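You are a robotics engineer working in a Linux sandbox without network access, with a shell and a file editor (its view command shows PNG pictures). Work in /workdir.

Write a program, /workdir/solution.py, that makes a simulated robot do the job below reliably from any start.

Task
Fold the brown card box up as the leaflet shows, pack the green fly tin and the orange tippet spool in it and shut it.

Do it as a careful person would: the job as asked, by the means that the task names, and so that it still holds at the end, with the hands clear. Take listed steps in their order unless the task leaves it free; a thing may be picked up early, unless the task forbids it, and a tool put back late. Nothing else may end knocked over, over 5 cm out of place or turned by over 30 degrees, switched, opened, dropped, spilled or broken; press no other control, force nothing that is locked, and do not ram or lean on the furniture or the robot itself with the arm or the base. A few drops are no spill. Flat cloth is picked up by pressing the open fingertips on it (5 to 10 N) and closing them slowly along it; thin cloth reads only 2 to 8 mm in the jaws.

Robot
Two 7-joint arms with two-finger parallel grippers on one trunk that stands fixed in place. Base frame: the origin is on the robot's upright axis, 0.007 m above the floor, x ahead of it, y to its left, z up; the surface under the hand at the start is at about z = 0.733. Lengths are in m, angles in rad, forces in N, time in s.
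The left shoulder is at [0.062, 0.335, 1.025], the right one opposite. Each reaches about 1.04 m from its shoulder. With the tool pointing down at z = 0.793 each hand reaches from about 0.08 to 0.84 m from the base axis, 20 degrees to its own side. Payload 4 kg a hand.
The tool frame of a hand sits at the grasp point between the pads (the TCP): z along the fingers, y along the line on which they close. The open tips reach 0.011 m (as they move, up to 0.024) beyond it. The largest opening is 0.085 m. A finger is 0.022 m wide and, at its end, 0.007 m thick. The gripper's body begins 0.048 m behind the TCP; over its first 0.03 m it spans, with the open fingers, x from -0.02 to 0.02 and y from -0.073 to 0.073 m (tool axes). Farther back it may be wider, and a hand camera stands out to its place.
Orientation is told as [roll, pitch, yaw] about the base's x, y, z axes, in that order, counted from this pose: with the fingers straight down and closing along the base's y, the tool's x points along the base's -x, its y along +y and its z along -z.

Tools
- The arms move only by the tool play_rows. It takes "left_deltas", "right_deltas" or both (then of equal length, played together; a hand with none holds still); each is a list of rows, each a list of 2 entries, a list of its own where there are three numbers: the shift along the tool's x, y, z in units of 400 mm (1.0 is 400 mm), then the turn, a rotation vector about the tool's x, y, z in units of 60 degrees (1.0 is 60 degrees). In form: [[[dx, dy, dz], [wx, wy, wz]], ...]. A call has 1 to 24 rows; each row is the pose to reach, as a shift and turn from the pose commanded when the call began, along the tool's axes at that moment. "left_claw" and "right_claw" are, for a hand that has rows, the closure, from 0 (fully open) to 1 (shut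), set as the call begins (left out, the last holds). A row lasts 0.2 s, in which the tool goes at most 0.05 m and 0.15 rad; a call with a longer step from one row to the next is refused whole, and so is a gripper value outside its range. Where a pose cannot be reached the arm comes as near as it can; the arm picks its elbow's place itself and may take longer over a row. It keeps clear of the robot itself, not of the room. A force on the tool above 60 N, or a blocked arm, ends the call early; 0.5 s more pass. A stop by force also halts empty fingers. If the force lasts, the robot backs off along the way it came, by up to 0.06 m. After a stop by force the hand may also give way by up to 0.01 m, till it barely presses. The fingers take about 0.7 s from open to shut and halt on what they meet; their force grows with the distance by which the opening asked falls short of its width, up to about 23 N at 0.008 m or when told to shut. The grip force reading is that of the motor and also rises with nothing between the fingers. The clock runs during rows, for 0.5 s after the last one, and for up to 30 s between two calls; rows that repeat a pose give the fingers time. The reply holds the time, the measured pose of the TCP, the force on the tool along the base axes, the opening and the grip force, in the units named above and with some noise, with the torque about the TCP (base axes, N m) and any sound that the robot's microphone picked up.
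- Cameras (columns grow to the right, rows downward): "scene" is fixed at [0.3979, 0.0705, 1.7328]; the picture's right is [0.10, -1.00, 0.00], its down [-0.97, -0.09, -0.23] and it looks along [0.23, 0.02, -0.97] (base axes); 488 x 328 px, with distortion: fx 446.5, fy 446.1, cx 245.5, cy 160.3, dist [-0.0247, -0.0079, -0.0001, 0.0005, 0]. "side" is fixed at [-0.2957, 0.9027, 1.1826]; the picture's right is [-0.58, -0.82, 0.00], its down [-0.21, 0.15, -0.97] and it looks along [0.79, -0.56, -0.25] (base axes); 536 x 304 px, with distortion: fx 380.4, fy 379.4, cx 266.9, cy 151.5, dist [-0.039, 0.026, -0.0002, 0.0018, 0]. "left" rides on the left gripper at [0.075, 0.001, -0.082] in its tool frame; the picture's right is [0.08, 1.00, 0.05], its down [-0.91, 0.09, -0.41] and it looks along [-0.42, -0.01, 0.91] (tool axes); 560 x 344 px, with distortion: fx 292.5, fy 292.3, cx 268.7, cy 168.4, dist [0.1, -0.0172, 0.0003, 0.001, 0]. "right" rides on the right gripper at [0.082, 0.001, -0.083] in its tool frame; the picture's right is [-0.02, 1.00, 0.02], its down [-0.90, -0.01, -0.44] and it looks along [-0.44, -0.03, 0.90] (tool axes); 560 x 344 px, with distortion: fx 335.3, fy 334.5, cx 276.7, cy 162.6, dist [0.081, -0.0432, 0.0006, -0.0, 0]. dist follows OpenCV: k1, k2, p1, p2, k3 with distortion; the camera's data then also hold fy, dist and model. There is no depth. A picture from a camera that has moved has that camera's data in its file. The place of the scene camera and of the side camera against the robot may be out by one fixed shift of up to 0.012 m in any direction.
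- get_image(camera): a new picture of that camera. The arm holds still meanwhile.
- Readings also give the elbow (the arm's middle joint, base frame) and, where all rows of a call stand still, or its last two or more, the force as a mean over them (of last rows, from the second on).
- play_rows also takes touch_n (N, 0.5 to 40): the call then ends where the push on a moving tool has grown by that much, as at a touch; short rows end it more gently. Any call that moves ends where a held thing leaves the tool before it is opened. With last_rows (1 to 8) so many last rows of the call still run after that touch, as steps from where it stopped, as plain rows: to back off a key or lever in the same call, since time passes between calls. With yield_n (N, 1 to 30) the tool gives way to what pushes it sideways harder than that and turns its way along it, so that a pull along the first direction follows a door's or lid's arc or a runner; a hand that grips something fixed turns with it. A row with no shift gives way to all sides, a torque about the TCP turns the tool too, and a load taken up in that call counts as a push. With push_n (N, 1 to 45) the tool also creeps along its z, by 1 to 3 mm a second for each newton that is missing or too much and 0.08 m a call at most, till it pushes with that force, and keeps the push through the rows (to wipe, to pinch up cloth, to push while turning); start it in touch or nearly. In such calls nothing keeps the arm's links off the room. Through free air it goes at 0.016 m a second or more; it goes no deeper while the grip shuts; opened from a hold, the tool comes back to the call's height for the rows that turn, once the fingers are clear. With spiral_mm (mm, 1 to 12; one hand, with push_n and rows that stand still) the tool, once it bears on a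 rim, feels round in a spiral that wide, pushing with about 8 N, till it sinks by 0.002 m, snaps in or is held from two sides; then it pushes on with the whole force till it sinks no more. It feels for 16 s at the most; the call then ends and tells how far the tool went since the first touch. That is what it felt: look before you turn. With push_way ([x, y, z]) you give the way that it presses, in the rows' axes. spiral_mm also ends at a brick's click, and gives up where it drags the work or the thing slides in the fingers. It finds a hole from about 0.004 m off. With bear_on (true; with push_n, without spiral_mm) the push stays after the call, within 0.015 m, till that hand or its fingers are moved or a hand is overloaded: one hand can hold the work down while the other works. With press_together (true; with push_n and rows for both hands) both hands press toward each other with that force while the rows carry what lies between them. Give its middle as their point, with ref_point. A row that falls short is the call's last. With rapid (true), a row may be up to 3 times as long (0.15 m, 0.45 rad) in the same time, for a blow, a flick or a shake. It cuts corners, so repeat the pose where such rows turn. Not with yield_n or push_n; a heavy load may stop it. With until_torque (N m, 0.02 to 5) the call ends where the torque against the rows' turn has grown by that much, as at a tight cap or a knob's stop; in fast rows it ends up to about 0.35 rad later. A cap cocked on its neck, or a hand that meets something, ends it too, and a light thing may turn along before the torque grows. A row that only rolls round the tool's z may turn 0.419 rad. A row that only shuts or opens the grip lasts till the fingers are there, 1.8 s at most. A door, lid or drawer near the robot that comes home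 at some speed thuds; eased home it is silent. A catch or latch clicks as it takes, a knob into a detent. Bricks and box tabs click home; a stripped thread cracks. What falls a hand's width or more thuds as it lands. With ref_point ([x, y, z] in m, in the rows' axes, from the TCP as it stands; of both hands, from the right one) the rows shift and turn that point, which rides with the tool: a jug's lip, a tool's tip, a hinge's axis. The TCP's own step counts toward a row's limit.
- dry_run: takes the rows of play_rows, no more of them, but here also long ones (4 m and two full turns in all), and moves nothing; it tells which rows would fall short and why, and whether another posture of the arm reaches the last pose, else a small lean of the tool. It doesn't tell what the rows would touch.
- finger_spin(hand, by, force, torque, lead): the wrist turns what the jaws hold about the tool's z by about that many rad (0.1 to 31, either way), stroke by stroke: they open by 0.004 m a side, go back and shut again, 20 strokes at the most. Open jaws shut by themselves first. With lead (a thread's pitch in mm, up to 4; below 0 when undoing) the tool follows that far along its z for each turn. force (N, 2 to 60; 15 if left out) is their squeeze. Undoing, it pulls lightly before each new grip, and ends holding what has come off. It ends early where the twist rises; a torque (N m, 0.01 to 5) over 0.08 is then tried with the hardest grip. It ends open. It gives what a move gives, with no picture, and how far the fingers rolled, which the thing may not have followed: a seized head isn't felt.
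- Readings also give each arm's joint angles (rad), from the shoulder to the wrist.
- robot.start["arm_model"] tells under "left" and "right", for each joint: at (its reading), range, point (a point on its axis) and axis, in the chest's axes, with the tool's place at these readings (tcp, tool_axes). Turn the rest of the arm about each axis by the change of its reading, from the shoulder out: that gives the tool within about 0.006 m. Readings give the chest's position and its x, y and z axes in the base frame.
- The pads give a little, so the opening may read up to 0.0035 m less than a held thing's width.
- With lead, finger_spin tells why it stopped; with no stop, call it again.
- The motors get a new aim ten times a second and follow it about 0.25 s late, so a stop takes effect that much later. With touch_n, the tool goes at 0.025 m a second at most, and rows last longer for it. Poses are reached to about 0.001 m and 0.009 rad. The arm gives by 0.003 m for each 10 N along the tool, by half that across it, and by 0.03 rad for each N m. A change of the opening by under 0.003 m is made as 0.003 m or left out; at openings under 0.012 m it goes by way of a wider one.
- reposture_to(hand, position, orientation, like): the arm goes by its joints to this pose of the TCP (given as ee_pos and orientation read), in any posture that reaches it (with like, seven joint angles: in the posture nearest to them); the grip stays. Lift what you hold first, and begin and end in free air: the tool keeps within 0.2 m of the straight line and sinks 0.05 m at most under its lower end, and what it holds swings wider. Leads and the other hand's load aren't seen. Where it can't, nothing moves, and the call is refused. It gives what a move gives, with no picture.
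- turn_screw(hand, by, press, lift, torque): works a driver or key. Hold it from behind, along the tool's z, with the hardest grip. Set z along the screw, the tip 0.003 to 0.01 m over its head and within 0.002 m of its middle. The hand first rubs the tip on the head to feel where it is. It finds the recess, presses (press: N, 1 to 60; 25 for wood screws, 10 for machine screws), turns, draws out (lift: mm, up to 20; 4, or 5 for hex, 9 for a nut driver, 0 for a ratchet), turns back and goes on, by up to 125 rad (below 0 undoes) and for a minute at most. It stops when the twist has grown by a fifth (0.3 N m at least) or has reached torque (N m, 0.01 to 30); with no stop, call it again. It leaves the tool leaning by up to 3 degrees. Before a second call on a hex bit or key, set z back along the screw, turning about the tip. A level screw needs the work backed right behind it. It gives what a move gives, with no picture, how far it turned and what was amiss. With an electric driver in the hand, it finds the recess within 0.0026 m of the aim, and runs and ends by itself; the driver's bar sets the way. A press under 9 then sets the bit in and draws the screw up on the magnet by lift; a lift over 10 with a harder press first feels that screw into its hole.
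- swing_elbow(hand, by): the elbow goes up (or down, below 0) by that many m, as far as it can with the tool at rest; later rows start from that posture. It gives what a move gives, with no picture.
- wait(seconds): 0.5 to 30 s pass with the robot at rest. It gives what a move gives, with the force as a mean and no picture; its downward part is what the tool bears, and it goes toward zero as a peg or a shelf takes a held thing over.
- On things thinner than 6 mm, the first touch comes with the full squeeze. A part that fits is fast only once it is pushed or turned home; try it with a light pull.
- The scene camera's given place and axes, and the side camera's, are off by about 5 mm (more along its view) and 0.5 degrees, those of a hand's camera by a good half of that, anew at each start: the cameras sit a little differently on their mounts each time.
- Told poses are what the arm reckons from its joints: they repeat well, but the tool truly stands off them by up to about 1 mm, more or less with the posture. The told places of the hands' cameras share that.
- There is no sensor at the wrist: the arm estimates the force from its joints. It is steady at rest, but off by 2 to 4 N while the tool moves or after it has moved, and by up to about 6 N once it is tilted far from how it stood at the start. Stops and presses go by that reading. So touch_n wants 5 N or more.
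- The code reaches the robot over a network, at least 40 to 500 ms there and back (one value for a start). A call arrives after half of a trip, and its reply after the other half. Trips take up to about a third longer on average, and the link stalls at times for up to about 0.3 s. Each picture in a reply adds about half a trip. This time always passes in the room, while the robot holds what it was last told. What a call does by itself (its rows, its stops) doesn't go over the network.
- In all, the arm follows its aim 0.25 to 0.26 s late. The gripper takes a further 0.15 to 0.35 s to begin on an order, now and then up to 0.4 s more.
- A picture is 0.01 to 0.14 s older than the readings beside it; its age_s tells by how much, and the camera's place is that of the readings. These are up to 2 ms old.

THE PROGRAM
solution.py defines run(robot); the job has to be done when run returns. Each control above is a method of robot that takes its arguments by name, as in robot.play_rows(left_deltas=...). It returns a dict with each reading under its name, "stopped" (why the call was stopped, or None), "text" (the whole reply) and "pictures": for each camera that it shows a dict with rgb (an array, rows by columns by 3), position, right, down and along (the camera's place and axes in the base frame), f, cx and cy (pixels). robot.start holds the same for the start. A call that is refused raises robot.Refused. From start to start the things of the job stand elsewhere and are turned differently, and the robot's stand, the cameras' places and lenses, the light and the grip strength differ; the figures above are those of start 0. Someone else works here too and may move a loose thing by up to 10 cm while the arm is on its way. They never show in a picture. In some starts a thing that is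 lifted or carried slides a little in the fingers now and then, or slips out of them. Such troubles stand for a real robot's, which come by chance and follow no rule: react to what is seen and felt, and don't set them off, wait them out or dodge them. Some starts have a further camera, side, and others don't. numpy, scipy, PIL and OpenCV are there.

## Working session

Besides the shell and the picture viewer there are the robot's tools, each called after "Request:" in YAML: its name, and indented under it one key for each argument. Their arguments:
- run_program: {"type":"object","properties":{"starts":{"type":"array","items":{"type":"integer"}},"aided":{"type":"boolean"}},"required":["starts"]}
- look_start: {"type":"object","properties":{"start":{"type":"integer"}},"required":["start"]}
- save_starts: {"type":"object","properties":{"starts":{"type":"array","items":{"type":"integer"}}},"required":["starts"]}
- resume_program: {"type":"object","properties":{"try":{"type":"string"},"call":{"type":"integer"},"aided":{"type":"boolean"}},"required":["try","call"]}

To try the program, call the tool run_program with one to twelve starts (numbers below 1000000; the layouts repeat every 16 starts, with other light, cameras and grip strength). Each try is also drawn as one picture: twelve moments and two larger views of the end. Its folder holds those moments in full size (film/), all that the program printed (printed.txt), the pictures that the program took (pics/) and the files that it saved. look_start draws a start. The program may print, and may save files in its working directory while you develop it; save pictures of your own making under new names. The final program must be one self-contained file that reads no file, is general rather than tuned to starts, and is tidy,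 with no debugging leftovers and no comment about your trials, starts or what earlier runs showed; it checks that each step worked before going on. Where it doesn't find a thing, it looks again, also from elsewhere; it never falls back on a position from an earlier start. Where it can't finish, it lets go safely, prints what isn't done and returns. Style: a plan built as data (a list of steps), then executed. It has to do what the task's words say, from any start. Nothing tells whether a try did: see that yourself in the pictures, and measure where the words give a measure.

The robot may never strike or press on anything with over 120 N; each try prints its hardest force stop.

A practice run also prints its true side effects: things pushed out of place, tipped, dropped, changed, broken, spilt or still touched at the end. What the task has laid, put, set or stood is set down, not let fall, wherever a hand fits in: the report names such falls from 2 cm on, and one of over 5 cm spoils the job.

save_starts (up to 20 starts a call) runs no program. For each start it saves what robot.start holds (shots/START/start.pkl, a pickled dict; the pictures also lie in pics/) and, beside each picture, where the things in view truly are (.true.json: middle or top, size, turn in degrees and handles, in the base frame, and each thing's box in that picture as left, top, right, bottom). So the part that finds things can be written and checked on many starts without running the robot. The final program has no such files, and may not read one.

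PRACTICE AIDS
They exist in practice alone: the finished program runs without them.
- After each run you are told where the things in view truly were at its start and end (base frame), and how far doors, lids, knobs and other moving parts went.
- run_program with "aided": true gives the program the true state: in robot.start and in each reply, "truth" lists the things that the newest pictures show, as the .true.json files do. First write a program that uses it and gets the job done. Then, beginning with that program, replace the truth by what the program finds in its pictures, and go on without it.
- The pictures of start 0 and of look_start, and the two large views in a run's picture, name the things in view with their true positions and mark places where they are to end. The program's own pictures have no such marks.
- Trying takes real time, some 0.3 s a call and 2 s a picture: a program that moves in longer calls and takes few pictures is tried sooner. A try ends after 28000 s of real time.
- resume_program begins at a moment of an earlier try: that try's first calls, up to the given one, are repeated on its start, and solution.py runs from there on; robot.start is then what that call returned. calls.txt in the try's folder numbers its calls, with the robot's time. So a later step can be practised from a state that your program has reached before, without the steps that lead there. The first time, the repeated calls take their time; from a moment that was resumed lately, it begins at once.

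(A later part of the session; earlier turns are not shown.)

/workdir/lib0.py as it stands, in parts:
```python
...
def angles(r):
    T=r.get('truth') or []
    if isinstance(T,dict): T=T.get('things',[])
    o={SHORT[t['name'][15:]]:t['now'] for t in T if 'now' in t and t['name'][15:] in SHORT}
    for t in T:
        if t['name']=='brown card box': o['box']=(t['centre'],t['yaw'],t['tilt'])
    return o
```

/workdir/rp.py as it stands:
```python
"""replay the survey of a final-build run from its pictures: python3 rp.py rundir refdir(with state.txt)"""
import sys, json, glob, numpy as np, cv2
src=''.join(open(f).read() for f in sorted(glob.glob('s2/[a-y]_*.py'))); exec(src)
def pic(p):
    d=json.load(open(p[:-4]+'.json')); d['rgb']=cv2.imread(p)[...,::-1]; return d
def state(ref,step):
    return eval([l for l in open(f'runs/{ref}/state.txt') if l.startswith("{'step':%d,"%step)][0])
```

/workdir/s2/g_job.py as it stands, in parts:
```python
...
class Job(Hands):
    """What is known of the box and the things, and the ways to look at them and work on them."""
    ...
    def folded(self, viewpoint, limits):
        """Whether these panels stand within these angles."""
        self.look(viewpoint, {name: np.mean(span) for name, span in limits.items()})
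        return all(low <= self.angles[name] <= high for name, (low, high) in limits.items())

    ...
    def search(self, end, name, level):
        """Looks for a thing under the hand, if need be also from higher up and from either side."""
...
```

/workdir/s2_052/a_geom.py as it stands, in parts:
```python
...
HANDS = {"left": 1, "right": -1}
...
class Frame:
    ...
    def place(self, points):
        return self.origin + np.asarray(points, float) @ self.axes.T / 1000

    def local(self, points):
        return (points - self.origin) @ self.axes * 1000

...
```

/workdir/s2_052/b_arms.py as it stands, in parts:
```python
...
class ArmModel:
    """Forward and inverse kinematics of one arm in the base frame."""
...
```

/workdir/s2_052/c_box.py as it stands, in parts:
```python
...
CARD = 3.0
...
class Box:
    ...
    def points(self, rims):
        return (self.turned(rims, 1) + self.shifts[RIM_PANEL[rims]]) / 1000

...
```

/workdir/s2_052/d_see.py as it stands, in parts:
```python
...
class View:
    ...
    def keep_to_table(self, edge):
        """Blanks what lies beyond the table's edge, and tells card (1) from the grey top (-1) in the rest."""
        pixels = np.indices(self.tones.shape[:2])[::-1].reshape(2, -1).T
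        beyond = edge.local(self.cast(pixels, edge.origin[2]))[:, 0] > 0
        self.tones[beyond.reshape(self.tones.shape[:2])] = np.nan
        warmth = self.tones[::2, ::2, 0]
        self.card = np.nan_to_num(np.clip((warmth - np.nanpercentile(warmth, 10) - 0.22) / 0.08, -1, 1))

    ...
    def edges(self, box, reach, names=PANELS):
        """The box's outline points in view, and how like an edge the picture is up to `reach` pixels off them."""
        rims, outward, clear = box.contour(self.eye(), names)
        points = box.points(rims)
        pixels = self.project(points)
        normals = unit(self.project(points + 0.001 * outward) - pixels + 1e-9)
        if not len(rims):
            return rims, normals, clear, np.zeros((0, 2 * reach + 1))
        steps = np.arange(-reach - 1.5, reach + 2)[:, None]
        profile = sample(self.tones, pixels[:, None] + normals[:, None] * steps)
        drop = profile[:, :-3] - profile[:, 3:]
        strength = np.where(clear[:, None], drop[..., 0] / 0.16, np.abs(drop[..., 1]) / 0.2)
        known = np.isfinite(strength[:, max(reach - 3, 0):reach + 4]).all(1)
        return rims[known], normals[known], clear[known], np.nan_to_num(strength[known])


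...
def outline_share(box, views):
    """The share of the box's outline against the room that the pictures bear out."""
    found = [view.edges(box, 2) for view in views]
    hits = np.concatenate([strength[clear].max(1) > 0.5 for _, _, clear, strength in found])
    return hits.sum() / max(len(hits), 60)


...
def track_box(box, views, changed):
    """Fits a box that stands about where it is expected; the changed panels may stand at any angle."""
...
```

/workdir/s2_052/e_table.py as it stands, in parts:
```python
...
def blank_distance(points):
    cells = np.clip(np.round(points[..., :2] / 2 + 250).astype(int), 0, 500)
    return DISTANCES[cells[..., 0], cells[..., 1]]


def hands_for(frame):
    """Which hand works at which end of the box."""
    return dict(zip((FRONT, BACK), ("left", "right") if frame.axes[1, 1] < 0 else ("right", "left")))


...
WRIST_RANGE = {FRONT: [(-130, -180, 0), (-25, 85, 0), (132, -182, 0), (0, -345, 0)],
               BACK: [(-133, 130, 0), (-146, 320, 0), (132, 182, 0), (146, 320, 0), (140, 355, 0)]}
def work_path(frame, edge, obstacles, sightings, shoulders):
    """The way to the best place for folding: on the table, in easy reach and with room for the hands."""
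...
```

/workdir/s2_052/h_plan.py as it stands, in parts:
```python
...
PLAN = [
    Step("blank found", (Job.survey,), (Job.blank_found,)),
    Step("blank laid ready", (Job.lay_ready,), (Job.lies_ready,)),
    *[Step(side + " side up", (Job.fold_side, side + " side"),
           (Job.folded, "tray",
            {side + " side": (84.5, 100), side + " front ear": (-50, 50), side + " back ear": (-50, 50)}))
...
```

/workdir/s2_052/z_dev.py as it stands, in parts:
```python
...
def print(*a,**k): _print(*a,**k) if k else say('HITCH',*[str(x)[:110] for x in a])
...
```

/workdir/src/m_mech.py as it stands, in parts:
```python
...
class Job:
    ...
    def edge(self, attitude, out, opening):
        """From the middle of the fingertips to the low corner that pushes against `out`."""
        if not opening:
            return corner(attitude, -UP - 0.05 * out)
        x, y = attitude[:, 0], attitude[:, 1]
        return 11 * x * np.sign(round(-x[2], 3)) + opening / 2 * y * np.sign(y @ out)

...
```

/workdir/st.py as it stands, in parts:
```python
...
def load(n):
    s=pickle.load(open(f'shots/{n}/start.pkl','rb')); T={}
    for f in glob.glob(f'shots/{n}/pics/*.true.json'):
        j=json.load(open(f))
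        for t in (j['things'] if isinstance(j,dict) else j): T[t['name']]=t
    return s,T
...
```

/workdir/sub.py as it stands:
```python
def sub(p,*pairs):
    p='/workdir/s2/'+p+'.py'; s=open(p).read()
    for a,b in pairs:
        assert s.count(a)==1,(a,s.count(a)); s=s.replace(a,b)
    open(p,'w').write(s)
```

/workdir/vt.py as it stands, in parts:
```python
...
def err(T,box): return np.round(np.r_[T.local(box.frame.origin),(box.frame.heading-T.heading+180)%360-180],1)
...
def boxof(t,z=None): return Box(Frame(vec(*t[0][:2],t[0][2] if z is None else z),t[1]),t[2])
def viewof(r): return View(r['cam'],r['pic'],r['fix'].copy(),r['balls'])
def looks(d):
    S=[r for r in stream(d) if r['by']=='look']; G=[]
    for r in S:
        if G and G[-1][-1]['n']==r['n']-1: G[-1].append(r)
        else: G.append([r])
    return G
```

Request:
resume_program:
  try: "057_start23"
  call: 220
  aided: true

```text
start 23: the program ran to its end; ended at 416 s after 26 calls; force stops 0; side effects: none; picture: runs/058_start23/film.png
truly, at the start (base frame, m): brown card box middle [0.586, 0.046, 0.742], turned 174.0 degrees; green fly tin middle [0.646, 0.337, 0.748], turned -15.0 degrees; brown card box inside top [0.586, 0.044, 0.743], turned 174.0 degrees; orange tippet spool middle [0.69, -0.264, 0.748], turned -111.0 degrees; brown card box inner wall middle [0.603, 0.198, 0.742], turned to -0.0 degrees (shut 90.0, open 0.0); brown card box lid middle [0.566, -0.131, 0.742], turned to -0.0 degrees (shut 90.0, open 0.0); brown card box lid flap middle [0.557, -0.213, 0.742], turned to -0.0 degrees (shut 90.0, open 0.0); brown card box right lid wing middle [0.46, -0.122, 0.742], turned to 0.0 degrees (shut 90.0, open 0.0); brown card box wall top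 middle [0.6, 0.168, 0.742], turned to -0.0 degrees (shut 90.0, open 0.0); brown card box back wall middle [0.576, -0.046, 0.742], turned to -0.0 degrees (shut 90.0, open 0.0); brown card box right front ear middle [0.478, 0.148, 0.742], turned to -0.0 degrees (shut 90.0, open 0.0); brown card box front wall middle [0.597, 0.137, 0.742], turned to -0.0 degrees (shut 90.0, open 0.0); brown card box right back ear middle [0.458, -0.031, 0.742], turned to 0.0 degrees (shut 90.0, open 0.0); brown card box left lid wing middle [0.673, -0.146, 0.742], turned to 0.0 degrees (shut 90.0, open 0.0); brown card box left back ear middle [0.694, -0.057, 0.742], turned to 0.0 degrees (shut 90.0, open 0.0); brown card box right side middle [0.468, 0.059, 0.742], turned to -0.0 degrees (shut 90.0, open 0.0)
truly, at the end (base frame, m): brown card box middle [0.518, 0.005, 0.742], turned -179.0 degrees; green fly tin middle [0.646, 0.337, 0.748], turned -15.0 degrees; brown card box inside top [0.518, 0.004, 0.743], turned -179.0 degrees; orange tippet spool middle [0.69, -0.264, 0.748], turned -111.0 degrees; brown card box wall top middle [0.517, 0.066, 0.796], turned to 93.9 degrees (shut 90.0, open 0.0); brown card box front wall middle [0.517, 0.07, 0.769], turned to 89.5 degrees (shut 90.0, open 0.0); brown card box inner wall middle [0.517, 0.063, 0.769], turned to 85.3 degrees (shut 90.0, open 0.0); brown card box right front ear middle [0.455, 0.065, 0.769], turned to 89.6 degrees (shut 90.0, open 0.0); brown card box left front ear middle [0.579, 0.068, 0.769], turned to 89.6 degrees (shut 90.0, open 0.0); brown card box lid flap middle [0.524, -0.255, 0.742], turned to 0.1 degrees (shut 90.0, open 0.0); brown card box lid middle [0.522, -0.173, 0.742], turned to 0.1 degrees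 (shut 90.0, open 0.0); brown card box left lid wing middle [0.607, -0.174, 0.762], turned to 95.6 degrees (shut 90.0, open 0.0); brown card box right lid wing middle [0.437, -0.178, 0.762], turned to 95.5 degrees (shut 90.0, open 0.0); brown card box right side middle [0.427, 0.004, 0.769], turned to 89.9 degrees (shut 90.0, open 0.0); brown card box left side middle [0.61, 0.007, 0.769], turned to 89.9 degrees (shut 90.0, open 0.0); brown card box back wall middle [0.52, -0.086, 0.742], turned to -0.1 degrees (shut 90.0, open 0.0)
truly, parts that move: brown card box inner wall turns from 90 (shut) to 0 (open) degrees: -0 at the start, -0 to 108.6 on the way, 85.3 at the end; brown card box lid turns from 90 (shut) to 0 (open) degrees: -0 at the start, -0.1 to 0.1 on the way, 0.1 at the end; brown card box lid flap turns from 90 (shut) to 0 (open) degrees: -0 at the start, -0 to 0.1 on the way, 0.1 at the end; brown card box right lid wing turns from 90 (shut) to 0 (open) degrees: 0 at the start, 0 to 160.3 on the way, 95.5 at the end; brown card box wall top turns from 90 (shut) to 0 (open) degrees: -0 at the start, -1.6 to 97 on the way, 93.9 at the end; brown card box back wall turns from 90 (shut) to 0 (open) degrees: -0 at the start, -0.1 to 0.1 on the way, -0.1 at the end; brown card box right front ear turns from 90 (shut) to 0 (open) degrees: -0 at the start, -27.9 to 151.6 on the way, 89.6 at the end; brown card box front wall turns from 90 (shut) to 0 (open) degrees: -0 at the start, -0 to 91.8 on the way, 89.5 at the end
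```

```bash
cd /workdir && cp final_057.py solution.py; cut -c1-170 runs/058_start23/log.txt | sed -n 4,22p; echo; grep -A14 "^== 11" runs/048_start23/log.txt | cut -c1-150 | tail -10
```

```text
#223 380s stand_back: 
   seen-true [0.7 0.2 0.7 0.1] WT=90/94 IW=89/85 FBE=89/0
#226 382s fold_wing: B[139.1 240.2 90.3]f[1 0 -0] box[-0.7 -0.2 -0.7 -0.1] FBE=88 
#227 385s hold: F[-24.6 181.2 4.5]f[3 -4 13] 
#228 386s bear: F[-24.7 181.2 4.4]f[1 -7 21] 
#229 387s bear: F[-24.7 181.2 4.4]f[1 -8 28] 
#230 389s hook: B[128.0 187.8 5.8]f[2 2 8] 
#231 391s hook: B[146.7 187.7 3.3]f[0 1 -1] 
#232 392s hook: B[138.4 187.7 3.3]f[8 3 0] 
#233 393s bear: F[-24.9 181.3 4.2]f[-9 -4 25] B[137.9 187.7 3.4]f[13 5 2] 
#234 394s bear: 
#235 396s hook: B[133.9 187.3 17.8]f[14 5 -1] NW=18 
#236 397s hook: B[124.6 187.2 33.7]f[12 3 7] NW=42 
#237 399s hook: F[-24.9 181.3 4.2]f[1 -7 29] B[108.1 187.2 46.2]f[8 2 8] NW=67 
#238 401s crease: B[63.8 187.5 16.3]f[2 0 1] NW=158 
#239 402s crease: NW=160 
#240 403s crease: 
#241 410s crease: 
#242 412s crease: B[119.6 187.5 64.5]f[1 0 -1] NW=96 

#265 466s hook: B[128.4 186.9 5.8]f[1 4 6] 
#266 468s hook: B[147.2 187.1 3.5]f[1 2 -1] 
#267 469s hook: B[138.6 186.8 3.2]f[6 2 1] 
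#268 470s bear: F[-24.7 182.3 4.4]f[-10 -1 23] B[137.7 187.0 3.4]f[13 2 3] 
#269 471s bear: B[137.4 187.0 3.5]f[16 3 4] 
#270 473s hook: B[134.1 187.0 17.8]f[13 4 0] NW=18 
#271 474s hook: B[124.8 187.1 33.9]f[14 2 6] NW=42 
#272 476s hook: F[-24.7 182.4 4.2]f[0 -5 28] B[106.1 186.9 47.0]f[8 2 9] NW=70 
#273 478s crease: B[64.3 187.7 17.3]f[2 1 3] NW=156 
#274 479s crease: B[63.1 187.6 14.0]f[0 1 3] NW=162 
```

```bash
cd /workdir && python3 - <<'E'
import json,glob,numpy as np
for p in [f'runs/057_start23/pics/{n}.json' for n in ('256_left','279_left','303_left','257_right','280_right','304_right','328_right','351_right','372_right')]+sorted(glob.glob('runs/058_start23/pics/*_[lr]*t.json'))[-4:]:
    d=json.load(open(p)); print(p[5:8],p[-14:-5],np.round(np.array(d['position'])*1000,1),np.round(d['along'],3),np.round(d['right'],3))
E
cat > /tmp/peek.py <<'E'
def run(robot):
    s=robot.start
    for k in ('right_ee_pos','right_orientation','right_contact_force','right_gripper_width','right_joint angles','left_ee_pos','left_contact_force'): print(k,s[k])
    print([l for l in s['text'].split('\n') if l and not l.startswith(('left_','right_','chest','clock'))])
E
cp /tmp/peek.py solution.py; sed -n 221,241p runs/057_start23/calls.txt | awk '{printf "%s:%s ",$1,$2}'
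```

```text
057 /256_left [507.1 197.  952. ] [ 0.075 -0.512 -0.856] [ 0.988  0.152 -0.004]
057 /279_left [506.4 195.  951.9] [ 0.072 -0.511 -0.856] [ 0.99   0.142 -0.001]
057 /303_left [504.3 192.9 953. ] [ 0.07  -0.509 -0.858] [ 0.99   0.139 -0.002]
057 257_right [ 531.9 -331.3  951.7] [ 0.031  0.58  -0.814] [-0.999  0.047 -0.005]
057 280_right [ 525.6 -332.   951.5] [ 0.034  0.58  -0.814] [-0.998  0.058 -0.001]
057 304_right [ 522.2 -334.3  951.2] [ 0.038  0.583 -0.812] [-0.998  0.062 -0.002]
057 328_right [ 521.1 -335.7  952.4] [ 0.035  0.576 -0.817] [-0.998  0.058 -0.002]
057 351_right [ 518.2 -338.5  952. ] [ 0.035  0.578 -0.815] [-0.998  0.061  0.001]
057 372_right [ 520.6 -337.2  952.6] [ 0.039  0.576 -0.817] [-0.998  0.064 -0.003]
058 /262_left [505.8 189.6 951.9] [ 0.068 -0.512 -0.856] [ 0.99   0.139 -0.005]
058 263_right [ 523.1 -338.7  950.7] [ 0.037  0.58  -0.814] [-0.998  0.061 -0.002]
058 /284_left [509.3 198.3 951.3] [ 0.073 -0.517 -0.853] [ 0.99   0.142 -0.001]
058 285_right [ 528.6 -331.6  950.9] [ 0.036  0.578 -0.815] [-0.998  0.059 -0.003]
221:378.1 222:381.3 223:382.5 224:383.7 225:385.7 226:387.3 227:388.5 228:389.7 229:390.7 230:391.7 231:393.1 232:394.5 233:396.3 234:398.5 235:399.4 236:400.3 237:407.9 238:409.7 239:411.8 240:415.0 241:415.1 
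```

Request:
resume_program:
  try: "057_start23"
  call: 227

```text
start 23: the program ran to its end; ended at 389 s after 0 calls; force stops 0; side effects: swap box lid is still touched; swap box right dust is still touched; picture: runs/059_start23/film.png
truly, at the start (base frame, m): brown card box middle [0.586, 0.046, 0.742], turned 174.0 degrees; green fly tin middle [0.646, 0.337, 0.748], turned -15.0 degrees; brown card box inside top [0.586, 0.044, 0.743], turned 174.0 degrees; orange tippet spool middle [0.69, -0.264, 0.748], turned -111.0 degrees; brown card box inner wall middle [0.603, 0.198, 0.742], turned to -0.0 degrees (shut 90.0, open 0.0); brown card box lid middle [0.566, -0.131, 0.742], turned to -0.0 degrees (shut 90.0, open 0.0); brown card box lid flap middle [0.557, -0.213, 0.742], turned to -0.0 degrees (shut 90.0, open 0.0); brown card box right lid wing middle [0.46, -0.122, 0.742], turned to 0.0 degrees (shut 90.0, open 0.0); brown card box wall top middle [0.6, 0.168, 0.742], turned to -0.0 degrees (shut 90.0, open 0.0); brown card box back wall middle [0.576, -0.046, 0.742], turned to -0.0 degrees (shut 90.0, open 0.0); brown card box right front ear middle [0.478, 0.148, 0.742], turned to -0.0 degrees (shut 90.0, open 0.0); brown card box front wall middle [0.597, 0.137, 0.742], turned to -0.0 degrees (shut 90.0, open 0.0); brown card box right back ear middle [0.458, -0.031, 0.742], turned to 0.0 degrees (shut 90.0, open 0.0); brown card box left lid wing middle [0.673, -0.146, 0.742], turned to 0.0 degrees (shut 90.0, open 0.0); brown card box left back ear middle [0.694, -0.057, 0.742], turned to 0.0 degrees (shut 90.0, open 0.0); brown card box right side middle [0.468, 0.059, 0.742], turned to -0.0 degrees (shut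 90.0, open 0.0)
truly, at the end (base frame, m): brown card box middle [0.518, 0.006, 0.742], turned -179.0 degrees; green fly tin middle [0.646, 0.337, 0.748], turned -15.0 degrees; brown card box inside top [0.518, 0.004, 0.743], turned -179.0 degrees; orange tippet spool middle [0.69, -0.264, 0.748], turned -111.0 degrees; brown card box lid middle [0.522, -0.173, 0.742], turned to 0.0 degrees (shut 90.0, open 0.0); brown card box right lid wing middle [0.415, -0.178, 0.742], turned to 0.0 degrees (shut 90.0, open 0.0); brown card box left lid wing middle [0.607, -0.174, 0.762], turned to 95.6 degrees (shut 90.0, open 0.0); brown card box back wall middle [0.52, -0.086, 0.742], turned to -0.0 degrees (shut 90.0, open 0.0); brown card box lid flap middle [0.524, -0.254, 0.742], turned to 0.1 degrees (shut 90.0, open 0.0); brown card box left back ear middle [0.582, -0.055, 0.769], turned to 88.4 degrees (shut 90.0, open 0.0); brown card box right back ear middle [0.457, -0.056, 0.769], turned to 89.7 degrees (shut 90.0, open 0.0); brown card box left side middle [0.61, 0.008, 0.769], turned to 89.9 degrees (shut 90.0, open 0.0); brown card box right side middle [0.427, 0.004, 0.769], turned to 89.9 degrees (shut 90.0, open 0.0); brown card box inner wall middle [0.517, 0.063, 0.769], turned to 85.3 degrees (shut 90.0, open 0.0); brown card box wall top middle [0.517, 0.067, 0.796], turned to 93.9 degrees (shut 90.0, open 0.0); brown card box front wall middle [0.517, 0.07, 0.769], turned to 89.5 degrees (shut 90.0, open 0.0)
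truly, parts that move: brown card box inner wall turns from 90 (shut) to 0 (open) degrees: -0 at the start, -0 to 85.3 on the way, 85.3 at the end; brown card box lid turns from 90 (shut) to 0 (open) degrees: -0 at the start, -0 to -0 on the way, 0 at the end; brown card box lid flap turns from 90 (shut) to 0 (open) degrees: -0 at the start, -0 to 0.1 on the way, 0.1 at the end; brown card box right lid wing turns from 90 (shut) to 0 (open) degrees: 0 at the start, 0 to 0.1 on the way, 0 at the end; brown card box wall top turns from 90 (shut) to 0 (open) degrees: -0 at the start, -0 to 93.9 on the way, 93.9 at the end; brown card box back wall turns from 90 (shut) to 0 (open) degrees: -0 at the start, -0.1 to -0 on the way, -0 at the end; brown card box right front ear turns from 90 (shut) to 0 (open) degrees: -0 at the start, -0 to -0 on the way, -0 at the end; brown card box front wall turns from 90 (shut) to 0 (open) degrees: -0 at the start, -0 to 89.5 on the way, 89.5 at the end
right_ee_pos [0.3832, -0.1936, 0.7674]
right_orientation [0.016, -0.386, 1.593]
right_contact_force [-7.5, -0.3, 0.0]
right_gripper_width 0.0
right_joint angles [-0.297, 0.724, -0.485, 2.232, -0.293, 0.25, -1.34]
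left_ee_pos [0.5445, -0.169, 0.7685]
left_contact_force [-0.3, 7.0, 27.3]
["right joints allow a turn about the tool's z of: [2.618, -5.934]"]
```

```bash
cd /workdir && cp final_057.py solution.py
```

```text
(no output)
```

```bash
cd /workdir && cat > hk.py <<'E'
import re,glob,sys,numpy as np
from collections import defaultdict
R=defaultdict(list)
for d in sorted(sum((glob.glob(f'runs/{n}_*') for n in sys.argv[1:]),[])):
    L=open(d+'/log.txt').read().split('\n'); step=None; cur={}; seq=[]; dz=0
    for l in L:
        if l.startswith('=='): step=' '.join(l.split()[2:4])
        m=re.match(r'\s+seen-true \[(\S+) (\S+) (\S+)',l)
        if m: dz=float(m[3])
        if l.startswith('#'):
            for h,p,f in re.findall(r'([FB])\[([^\]]*)\]f\[([^\]]*)\]',l): cur[h]=np.array((p+' '+f).split(),float)
            seq.append((l.split()[2],step,dict(cur),l,dz))
    for i,(tag,step,c,l,dz) in enumerate(seq):
        if tag=='hook:' and seq[i-1][0] in('bear:','hold:') and seq[i+1][0]=='hook:' and seq[i+2][0]=='hook:':
            h='F' if step.startswith('front') else 'B'
            if c[h][2]>10: continue
            k=i+3
            while seq[k][0]=='bear:': k+=1
            ok=bool(re.search(r' (NS|FS|IW|NW|FW|FL\w*|\w+)=([1-4]\d)\b',seq[k][3]+seq[k+1][3]))
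            a,b,e,g=(seq[j][2][h] for j in (i,i+1,i+2,k-1))
            R[step].append((ok,a[2]+dz,a[5],b[2]+dz,b[5],e[2]+dz,g[2]+dz,b[2]-a[2],d[5:]))
print('probe z, f, down z, f, push z, borne z, down-probe')
for s,r in R.items():
    A=np.array([x[1:8] for x in r if x[0]]); print(s,len(A),'mean',A.mean(0).round(1),'max',A.max(0).round(1))
    for x in r:
        if not x[0]: print('   MISS',np.round(x[1:8],1),x[8])
E
python3 hk.py 047 048 049 052
```

```text
probe z, f, down z, f, push z, borne z, down-probe
near side 24 mean [ 8.9  5.8  6.6  0.6  6.2  5.1 -2.3] max [ 9.6  8.   7.5  5.   6.8  6.1 -1.4]
   MISS [ 9.1  4.   6.6 -0.   5.   5.  -2.5] 048_start23
   MISS [ 9.5  6.   8.1 -1.   7.2  7.2 -1.4] 049_start18
   MISS [ 8.2  8.   7.   2.   6.6  6.6 -1.2] 049_start21
   MISS [ 9.4  9.   8.1  1.   7.2  7.2 -1.3] 049_start25
   MISS [ 8.8  5.   7.3 -2.   6.7  6.7 -1.5] 049_start26
   MISS [ 8.9  6.   7.9 -0.   6.5  6.5 -1. ] 049_start27
   MISS [ 9.2  6.   7.8  0.   7.   7.  -1.4] 049_start29
   MISS [ 9.3  8.   7.6  0.   7.1  7.1 -1.7] 049_start30
   MISS [ 8.9  5.   7.2  1.   6.   6.  -1.7] 049_start32
far side 24 mean [ 8.8  3.7  6.8  2.4  6.7  8.5 -2. ] max [ 9.6  6.   7.8  6.   8.6 10.7 -1.7]
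   MISS [ 8.7  4.   7.   1.   6.8  6.8 -1.7] 049_start18
   MISS [ 8.8  8.   7.2  4.   7.2  7.2 -1.6] 049_start21
   MISS [ 9.2  6.   7.5  2.   7.3  7.3 -1.7] 049_start25
   MISS [ 8.8  2.   7.1  2.   6.8  6.8 -1.7] 049_start26
   MISS [ 8.3  1.   6.5  0.   6.5  6.5 -1.8] 049_start27
   MISS [ 9.3  4.   7.7  1.   7.4  7.4 -1.6] 049_start29
   MISS [ 9.3  7.   7.7  0.   6.9  6.9 -1.6] 049_start30
   MISS [ 9.   4.   6.7  2.   6.5  6.5 -2.3] 049_start32
front wall 24 mean [ 4.8  6.7  2.7  2.8  2.   1.7 -2.1] max [ 5.3 10.   3.   6.   2.5  2.5 -1.5]
   MISS [ 4.4  8.   2.7  2.   2.2  2.2 -1.7] 049_start18
   MISS [ 4.8  8.   2.9  2.   2.8  2.8 -1.9] 049_start21
   MISS [ 4.9  7.   3.4  0.   3.8  3.8 -1.5] 049_start25
   MISS [ 4.9  5.   3.6  0.   3.4  3.4 -1.3] 049_start25
   MISS [ 5.4  7.   3.7  1.   3.9  3.9 -1.7] 049_start25
   MISS [ 4.7  7.   2.8 -0.   2.5  2.5 -1.9] 049_start25
   MISS [ 4.3  8.   2.3  1.   2.   2.  -2. ] 049_start26
   MISS [ 4.4  9.   2.6  2.   2.6  2.6 -1.8] 049_start27
   MISS [ 4.8  8.   2.9  2.   2.7  2.7 -1.9] 049_start29
   MISS [ 4.4  5.   2.3 -0.   2.5  2.5 -2.1] 049_start30
   MISS [ 4.8  8.   3.1 -0.   3.1  3.1 -1.7] 049_start32
far wing 22 mean [ 6.5  4.7  3.8  1.1  4.6  6.7 -2.7] max [ 7.7  8.   5.2  4.   6.6  9.8 -1.9]
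   MISS [ 6.4  4.   4.2  0.   3.6  3.6 -2.2] 049_start18
   MISS [ 6.7  8.   4.7  1.   4.2  4.2 -2. ] 049_start21
   MISS [ 7.   6.   5.2  1.   5.1  5.1 -1.8] 049_start25
   MISS [ 7.1  6.   5.9  1.   5.   5.  -1.2] 049_start25
   MISS [ 6.6  6.   4.5  2.   4.   4.  -2.1] 049_start26
   MISS [ 6.1  5.   3.9  2.   3.9  3.9 -2.2] 049_start27
   MISS [ 6.9  2.   5.2  0.   4.5  4.5 -1.7] 049_start29
   MISS [ 6.5  8.   5.2  2.   3.9  3.9 -1.3] 049_start30
   MISS [ 6.3  6.   4.6  2.   3.8  3.8 -1.7] 049_start32
near wing 24 mean [ 6.4  8.4  4.   0.2  4.   4.  -2.3] max [ 6.9 12.   5.   4.   4.6  4.9 -1.4]
   MISS [ 4.   9.   3.8 11.   3.9  3.9 -0.2] 048_start24
   MISS [ 6.3  8.   5.1  0.   4.   4.  -1.2] 049_start18
   MISS [ 6.3 13.   4.5 -0.   4.1  4.1 -1.8] 049_start21
   MISS [ 6.7  9.   6.3  2.   5.7  5.7 -0.4] 049_start25
   MISS [ 6.6 11.   6.   2.   4.2  4.2 -0.6] 049_start25
   MISS [ 6.6 10.   6.   0.   4.4  4.4 -0.6] 049_start25
   MISS [ 6.4  8.   5.7  1.   4.2  4.2 -0.7] 049_start26
   MISS [ 6.1  8.   5.3  0.   3.7  3.7 -0.8] 049_start27
   MISS [ 6.7  7.   6.1 -1.   4.3  4.3 -0.6] 049_start29
   MISS [ 6.7  8.   5.4  1.   4.1  4.1 -1.3] 049_start29
   MISS [ 6.5  9.   5.8  2.   4.4  4.4 -0.7] 049_start30
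   MISS [ 6.   8.   5.3  0.   3.8  3.8 -0.7] 049_start32
flap up 23 mean [ 2.4  7.  -0.3  1.1 -0.2 -0.1 -2.6] max [ 3.1 10.   0.6  4.   0.6  0.7 -2.2]
   MISS [ 2.5  8.   0.8 -1.  -0.1 -0.1 -1.7] 049_start18
   MISS [ 2.6  8.   1.2  1.   0.2  0.2 -1.4] 049_start21
   MISS [ 2.2  8.   1.   2.   0.4  0.4 -1.2] 049_start25
   MISS [ 2.6  7.   0.6  2.   0.3  0.3 -2. ] 049_start26
   MISS [ 2.3  6.   1.1  1.   0.2  0.2 -1.2] 049_start27
   MISS [ 2.6  6.   1.5  1.   0.5  0.5 -1.1] 049_start29
   MISS [ 2.7  7.   1.5  1.   0.6  0.6 -1.2] 049_start30
   MISS [ 2.   6.   0.4  0.  -0.4 -0.4 -1.6] 049_start32
```

```bash
cd /workdir && python3 - <<'E'
from sub import sub
sub('f_hands',
('''        self.held_at = None
''','''        self.held_at, self.attempt = None, 0
'''),
('''- CARD - 0.2 + 0.5 * out[0], edge[2])
''','''- CARD - 0.2 + 0.5 * out[0], edge[2]) - 0.8 * self.attempt
'''))
sub('g_job',
('''        self.attempt, self.surveyed, self.placed, self.held = 0, False, False, None
''','''        self.surveyed, self.placed, self.held = False, False, None
'''))
sub('e_table',
('''        keep &= np.linalg.norm(places - sighting.middle, axis=1) > 0.0005 * sighting.length + 0.03
    return places[keep]
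''','''        keep &= np.linalg.norm(places - sighting.middle, axis=1) > 0.0005 * sighting.length + 0.03
    places = places[keep]
    return places[KDTree(places).query_ball_point(places, 0.03, return_length=True) > 12]
'''))
sub('a_geom',('''from scipy.spatial.transform''','''from scipy.spatial import KDTree
from scipy.spatial.transform'''))
E
python3 - <<'E'
exec(open('rp.py').read())
for d in sorted(glob.glob('runs/04[89]_*')+glob.glob('runs/052_*'),key=lambda d:int(d.split('start')[1])%16):
    try: st=state(d[5:],1); j=st['job']; w=state(d[5:],2)['job']['work_place']
    except Exception: continue
    sh={h:ArmModel(st['start'],h).points[1] for h in HANDS}
    ob=np.array(j['obstacles']); ob2=ob[KDTree(ob).query_ball_point(ob,0.03,return_length=True)>12]
    w2=work_path(j['frame'],j['edge'],ob2,[s for s in j['seen'].values() if s],sh)[-1]
    def info(w,ob):
        sp=[1000*np.linalg.norm((q-sh[h])[:2]) for e,h in hands_for(w).items() for q in w.place(WRIST_RANGE[e])]
        return '%s room %d span %d-%d'%(j['edge'].local(w.place([(145,-60,0),(145,60,0),(135,230,0)]))[:,0].astype(int),blank_distance(w.local(ob)).min(),min(sp),max(sp))
    print(int(d.split('start')[1])%16,info(w,ob),len(ob)-len(ob2),'' if np.allclose(w.origin,w2.origin,atol=1e-3) else '-> '+info(w2,ob2))
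E
```

```text
0 [ 9 34 59] room 39 span 368-709 16 
0 [17 30 38] room 98 span 403-701 15 
1 [ 4  4 -5] room 73 span 313-668 17 
1 [ 4  4 -5] room 74 span 317-659 19 
2 [ -5  -5 -15] room 64 span 303-665 6 
2 [-8 -2 -3] room 74 span 306-658 1 
3 [ 20   7 -19] room 77 span 363-683 6 
3 [ 10  -2 -29] room 84 span 369-693 16 
4 [-30  -5  19] room 51 span 301-665 12 
4 [-30  -5  19] room 62 span 304-666 27 
5 [  2 -16 -52] room 77 span 300-620 15 -> [ -7 -26 -62] room 68 span 303-632
5 [  2 -16 -52] room 71 span 303-626 12 
6 [21 27 26] room 82 span 346-667 29 
6 [11 17 16] room 76 span 363-685 19 
7 [1 7 6] room 73 span 343-669 8 
8 [  2 -16 -52] room 74 span 319-667 1 
9 [  0 -12 -39] room 61 span 303-622 8 
10 [ 4  4 -5] room 78 span 334-653 7 -> [ 4  5 -4] room 73 span 307-663
11 [11 17 16] room 82 span 338-669 18 
12 [-26  -7   9] room 40 span 288-669 25 
12 [-26  -7   9] room 48 span 289-671 11 -> [-30  -5  19] room 46 span 300-669
13 [ 5  5 -4] room 78 span 324-665 36 
14 [11 17 16] room 82 span 324-676 44 
15 [37 31 12] room 88 span 322-703 7 
```

```bash
cd /workdir && cat vt.py | cut -c1-260; grep -n -E "views.pkl|keep_to_table|track_box" s2/z_dev.py | cut -c1-300; nproc
```

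```text
import pickle,glob,time,sys,json,types
for f in ('a_geom','b_arms','c_box','d_see','e_table'): exec(compile(open(f'/workdir/s2/{f}.py').read(),f,'exec'))
def arms_of(start,r):
    a=Arms(types.SimpleNamespace(start=start)); a.reading={**start,**r}; return a
PIV={'back wall':(0,64),'front wall':(0,-64),'right side':(91.5,0),'left side':(-91.5,0),'lid flap':(0,237),'lid':(0,119.2),'inner wall':(0,-126.2)}
def flat_truth(T):
    b=T['brown card box'];P=[((0,0),b['centre'])]+[(PIV[k[15:]],t['pivot']) for k,t in T.items() if k[15:] in PIV]
    a=np.array([p[0] for p in P])/1e3;c=np.array([p[1][:2] for p in P]);a=a[:,0]+1j*a[:,1];c=c[:,0]+1j*c[:,1]
    yaw=np.angle(((c-c.mean())*(a-a.mean()).conj()).sum());o=(c-a*np.exp(1j*yaw)).mean()
    return Frame(vec(o.real,o.imag,(b['centre'][2]-0.0015+sum(b['foot_top_z'])-0.003)/3),np.degrees(yaw)+90)
def draw(view,pic,box,sc=1.5):
    im=np.array(pic['rgb'])[...,::-1].copy(); m=np.isnan(view.tones[...,0]); im[m]=im[m]//2+np.array([60,0,0],np.uint8)
    im=cv2.resize(im,None,fx=sc,fy=sc,interpolation=cv2.INTER_CUBIC)
    rims,n,clear,st=view.edges(box,2)
    for p,c,s in zip(view.project(box.points(rims)),clear,st.max(1) if len(st) else []):
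        cv2.circle(im,tuple(int(v) for v in np.round(((p+.5)*sc-.5)*8)),8,((0,200,0) if c else (255,120,0)) if s>.5 else (0,0,255),-1,cv2.LINE_AA,3)
    return im
def grid(ims,cols,out='/tmp/m.png'):
    H=max(i.shape[0] for i in ims);W=max(i.shape[1] for i in ims);o=np.zeros((H*((len(ims)+cols-1)//cols),W*cols,3),np.uint8)
    for k,i in enumerate(ims): o[k//cols*H:k//cols*H+i.shape[0],k%cols*W:k%cols*W+i.shape[1]]=i
    cv2.imwrite(out,o)
def err(T,box): return np.round(np.r_[T.local(box.frame.origin),(box.frame.heading-T.heading+180)%360-180],1)
np.set_printoptions(suppress=True,linewidth=200,precision=2)
def stream(d):
    out=[]
    with open(f'/workdir/runs/{d}/views.pkl','rb') as f:
        while 1:
            try: r=pickle.load(f)
            except EOFError: return out
            r['pic']['rgb']=cv2.imdecode(r['pic']['rgb'],1); r['run']=d; out.append(r)
def boxof(t,z=None): return Box(Frame(vec(*t[0][:2],t[0][2] if z is None else z),t[1]),t[2])
def viewof(r): return View(r['cam'],r['pic'],r['fix'].copy(),r['balls'])
def looks(d):
    S=[r for r in stream(d) if r['by']=='look']; G=[]
    for r in S:
        if G and G[-1][-1]['n']==r['n']-1: G[-1].append(r)
        else: G.append([r])
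    return G
61:                with open('views.pkl','ab') as f: pickle.dump(dict(n=DEV.n,step=DEV.step,by=sys._getframe(2).f_code.co_name,cam=k['camera'],pic=p,fix=j.fixes[k['camera']].copy(),balls=j.arms.balls(),prior=(j.frame.origin,j.frame.heading,dict(j.angles)),true=b and (b.frame.origin,b.frame.heading,b
100:_track=track_box
101:def track_box(box,views,changed):
2
```

```bash
cd /workdir && cp s2/d_see.py /tmp/d_old.py && python3 - <<'E'
from sub import sub
sub('d_see',
('''        """Blanks what lies beyond the table's edge, and tells card (1) from the grey top (-1) in the rest."""''',
 '''        """Tells card (1) from the grey top (-1) by its warmth, which is blanked beyond the table's edge."""'''),
('''        self.tones[beyond.reshape(self.tones.shape[:2])] = np.nan''','''        self.tones[beyond.reshape(self.tones.shape[:2]), 0] = np.nan'''),
('''        drop = profile[:, :-3] - profile[:, 3:]
''','''        drop, near = profile[:, :-3] - profile[:, 3:], slice(max(reach - 3, 0), reach + 4)
        clear &= np.isfinite(drop[:, near, 0]).all(1)
'''),
('''np.isfinite(strength[:, max(reach - 3, 0):reach + 4])''','''np.isfinite(strength[:, near])'''))
E
cat > cmpv.py <<'E'
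exec(open('vt.py').read())
if sys.argv[1]=='old': exec(open('s2_052/d_see.py').read())
for f in ('f_hands','g_job','h_plan'): exec(open(f's2/{f}.py').read())
cv2.setNumThreads(1)
LIM={s.goal:s.check[2] for s in PLAN if s.check[0] is Job.folded}
LIM['inner wall locked']={"front wall": (74, 104), "inner wall": (60, 120), "wall top": (60, 120)}
LIM['lid shut']={"back wall": (78, 98), "lid": (84, 100)}
out={}
for d in sorted(glob.glob('runs/04[89]_*')+glob.glob('runs/052_*')):
    d=d[5:]; edge=eval([l for l in open(f'runs/{d}/state.txt')][1])['job']['edge']
    for g in looks(d):
        g=[r for r in g if r['cam']!='scene']
        if len(g)<2 or not g[0]['true']: continue
        lim=LIM.get(g[0]['step'],{}); V=[viewof(r) for r in g]
        for v in V: v.keep_to_table(edge)
        b=track_box(boxof(g[0]['prior']).folded({k:np.mean(s) for k,s in lim.items()}),V,list(lim)); T=boxof(g[0]['true'])
        out[d,g[0]['n'],g[0]['step']]=(err(T.frame,b.frame),{k:(b.angles[k],T.angles[k]) for k in lim},outline_share(b,V),all(lo<=b.angles[k]<=hi for k,(lo,hi) in lim.items()))
pickle.dump(out,open(f'/tmp/cmp_{sys.argv[1]}.pkl','wb'))
E
export OMP_NUM_THREADS=1 OPENBLAS_NUM_THREADS=1; python3 cmpv.py old & python3 cmpv.py new; wait
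cat > cmpr.py <<'E'
import pickle,numpy as np
from collections import defaultdict
o,n=(pickle.load(open(f'/tmp/cmp_{k}.pkl','rb')) for k in ('old','new'))
G=defaultdict(list)
for k in o: G[k[2]].append(k)
for s,K in G.items():
    row=s.ljust(18)
    for D in (o,n):
        e=np.abs([D[k][0] for k in K]); a=np.abs([np.subtract(*list(D[k][1].values())[0]) if D[k][1] else 0 for k in K])
        row+=' | xy %.1f ang %.1f/%.1f sh %.2f'%(e[:,:2].max(),a.mean(),a.max(),min(D[k][2] for k in K))
    print(row)
for k in o:
    if o[k][3]!=n[k][3]: print('verdict',k,o[k][3],n[k][3],{p:(round(o[k][1][p][0]),round(v[0]),round(v[1])) for p,v in n[k][1].items()})
E
python3 cmpr.py
```

```text
Traceback (most recent call last):
  File "/workdir/cmpv.py", line 17, in <module>
    out[d,g[0]['n'],g[0]['step']]=(err(T.frame,b.frame),{k:(b.angles[k],T.angles[k]) for k in lim},outline_share(b,V),all(lo<=b.angles[k]<=hi for k,(lo,hi) in lim.items()))
                                   ~~~^^^^^^^^^^^^^^^^^
  File "<string>", line 22, in err
AttributeError: 'Frame' object has no attribute 'frame'
Traceback (most recent call last):
  File "/workdir/cmpv.py", line 17, in <module>
    out[d,g[0]['n'],g[0]['step']]=(err(T.frame,b.frame),{k:(b.angles[k],T.angles[k]) for k in lim},outline_share(b,V),all(lo<=b.angles[k]<=hi for k,(lo,hi) in lim.items()))
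                                   ~~~^^^^^^^^^^^^^^^^^
  File "<string>", line 22, in err
AttributeError: 'Frame' object has no attribute 'frame'
Traceback (most recent call last):
  File "/workdir/cmpr.py", line 3, in <module>
    o,n=(pickle.load(open(f'/tmp/cmp_{k}.pkl','rb')) for k in ('old','new'))
    ^^^
  File "/workdir/cmpr.py", line 3, in <genexpr>
    o,n=(pickle.load(open(f'/tmp/cmp_{k}.pkl','rb')) for k in ('old','new'))
                     ~~~~^^^^^^^^^^^^^^^^^^^^^^^^^^
FileNotFoundError: [Errno 2] No such file or directory: '/tmp/cmp_old.pkl'
```

```bash
cd /workdir && cat cmpv.py && echo ------ && cat cmpr.py && echo ----- && diff s2_052/d_see.py s2/d_see.py; nproc; cat B; cat F
```

```text
exec(open('vt.py').read())
if sys.argv[1]=='old': exec(open('s2_052/d_see.py').read())
for f in ('f_hands','g_job','h_plan'): exec(open(f's2/{f}.py').read())
cv2.setNumThreads(1)
LIM={s.goal:s.check[2] for s in PLAN if s.check[0] is Job.folded}
LIM['inner wall locked']={"front wall": (74, 104), "inner wall": (60, 120), "wall top": (60, 120)}
LIM['lid shut']={"back wall": (78, 98), "lid": (84, 100)}
out={}
for d in sorted(glob.glob('runs/04[89]_*')+glob.glob('runs/052_*')):
    d=d[5:]; edge=eval([l for l in open(f'runs/{d}/state.txt')][1])['job']['edge']
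    for g in looks(d):
        g=[r for r in g if r['cam']!='scene']
        if len(g)<2 or not g[0]['true']: continue
        lim=LIM.get(g[0]['step'],{}); V=[viewof(r) for r in g]
        for v in V: v.keep_to_table(edge)
        b=track_box(boxof(g[0]['prior']).folded({k:np.mean(s) for k,s in lim.items()}),V,list(lim)); T=boxof(g[0]['true'])
        out[d,g[0]['n'],g[0]['step']]=(err(T.frame,b.frame),{k:(b.angles[k],T.angles[k]) for k in lim},outline_share(b,V),all(lo<=b.angles[k]<=hi for k,(lo,hi) in lim.items()))
pickle.dump(out,open(f'/tmp/cmp_{sys.argv[1]}.pkl','wb'))
------
import pickle,numpy as np
from collections import defaultdict
o,n=(pickle.load(open(f'/tmp/cmp_{k}.pkl','rb')) for k in ('old','new'))
G=defaultdict(list)
for k in o: G[k[2]].append(k)
for s,K in G.items():
    row=s.ljust(18)
    for D in (o,n):
        e=np.abs([D[k][0] for k in K]); a=np.abs([np.subtract(*list(D[k][1].values())[0]) if D[k][1] else 0 for k in K])
        row+=' | xy %.1f ang %.1f/%.1f sh %.2f'%(e[:,:2].max(),a.mean(),a.max(),min(D[k][2] for k in K))
    print(row)
for k in o:
    if o[k][3]!=n[k][3]: print('verdict',k,o[k][3],n[k][3],{p:(round(o[k][1][p][0]),round(v[0]),round(v[1])) for p,v in n[k][1].items()})
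-----
72c72
<         """Blanks what lies beyond the table's edge, and tells card (1) from the grey top (-1) in the rest."""
---
>         """Tells card (1) from the grey top (-1) by its warmth, which is blanked beyond the table's edge."""
75c75
<         self.tones[beyond.reshape(self.tones.shape[:2])] = np.nan
---
>         self.tones[beyond.reshape(self.tones.shape[:2]), 0] = np.nan
101c101,102
<         drop = profile[:, :-3] - profile[:, 3:]
---
>         drop, near = profile[:, :-3] - profile[:, 3:], slice(max(reach - 3, 0), reach + 4)
>         clear &= np.isfinite(drop[:, near, 0]).all(1)
103c104
<         known = np.isfinite(strength[:, max(reach - 3, 0):reach + 4]).all(1)
---
>         known = np.isfinite(strength[:, near]).all(1)
2
#!/bin/bash
# ./B [rundir step] ; env TRUTH=1 LAST=n
cd /workdir
{ cat s2/[a-y]_*.py; echo; echo "USE_TRUTH=${TRUTH:-0}; LAST=${LAST:-99}"
if [ -n "$1" ]; then echo -n "RESUME="; grep "^{'step':$2," runs/$1/state.txt | head -1; grep "^== $2 " runs/$1/log.txt >&2; else echo "RESUME=None"; fi
cat s2/z_dev.py; } > solution.py; python3 -m py_compile solution.py
python3 lint.py
#!/bin/bash
# final build (no dev part)
cd /workdir; cat s2/[a-y]_*.py > solution.py; python3 -m py_compile solution.py; python3 lint.py solution.py -u; awk 'length>120{print FILENAME": "FNR": "length}' s2/[a-y]_*.py
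```

```bash
cd /workdir && wc -l s2/*.py solution.py
```

```text
    74 s2/a_geom.py
   150 s2/b_arms.py
   109 s2/c_box.py
   207 s2/d_see.py
   167 s2/e_table.py
   192 s2/f_hands.py
   521 s2/g_job.py
    54 s2/h_plan.py
   130 s2/z_dev.py
  1471 solution.py
  3075 total
```

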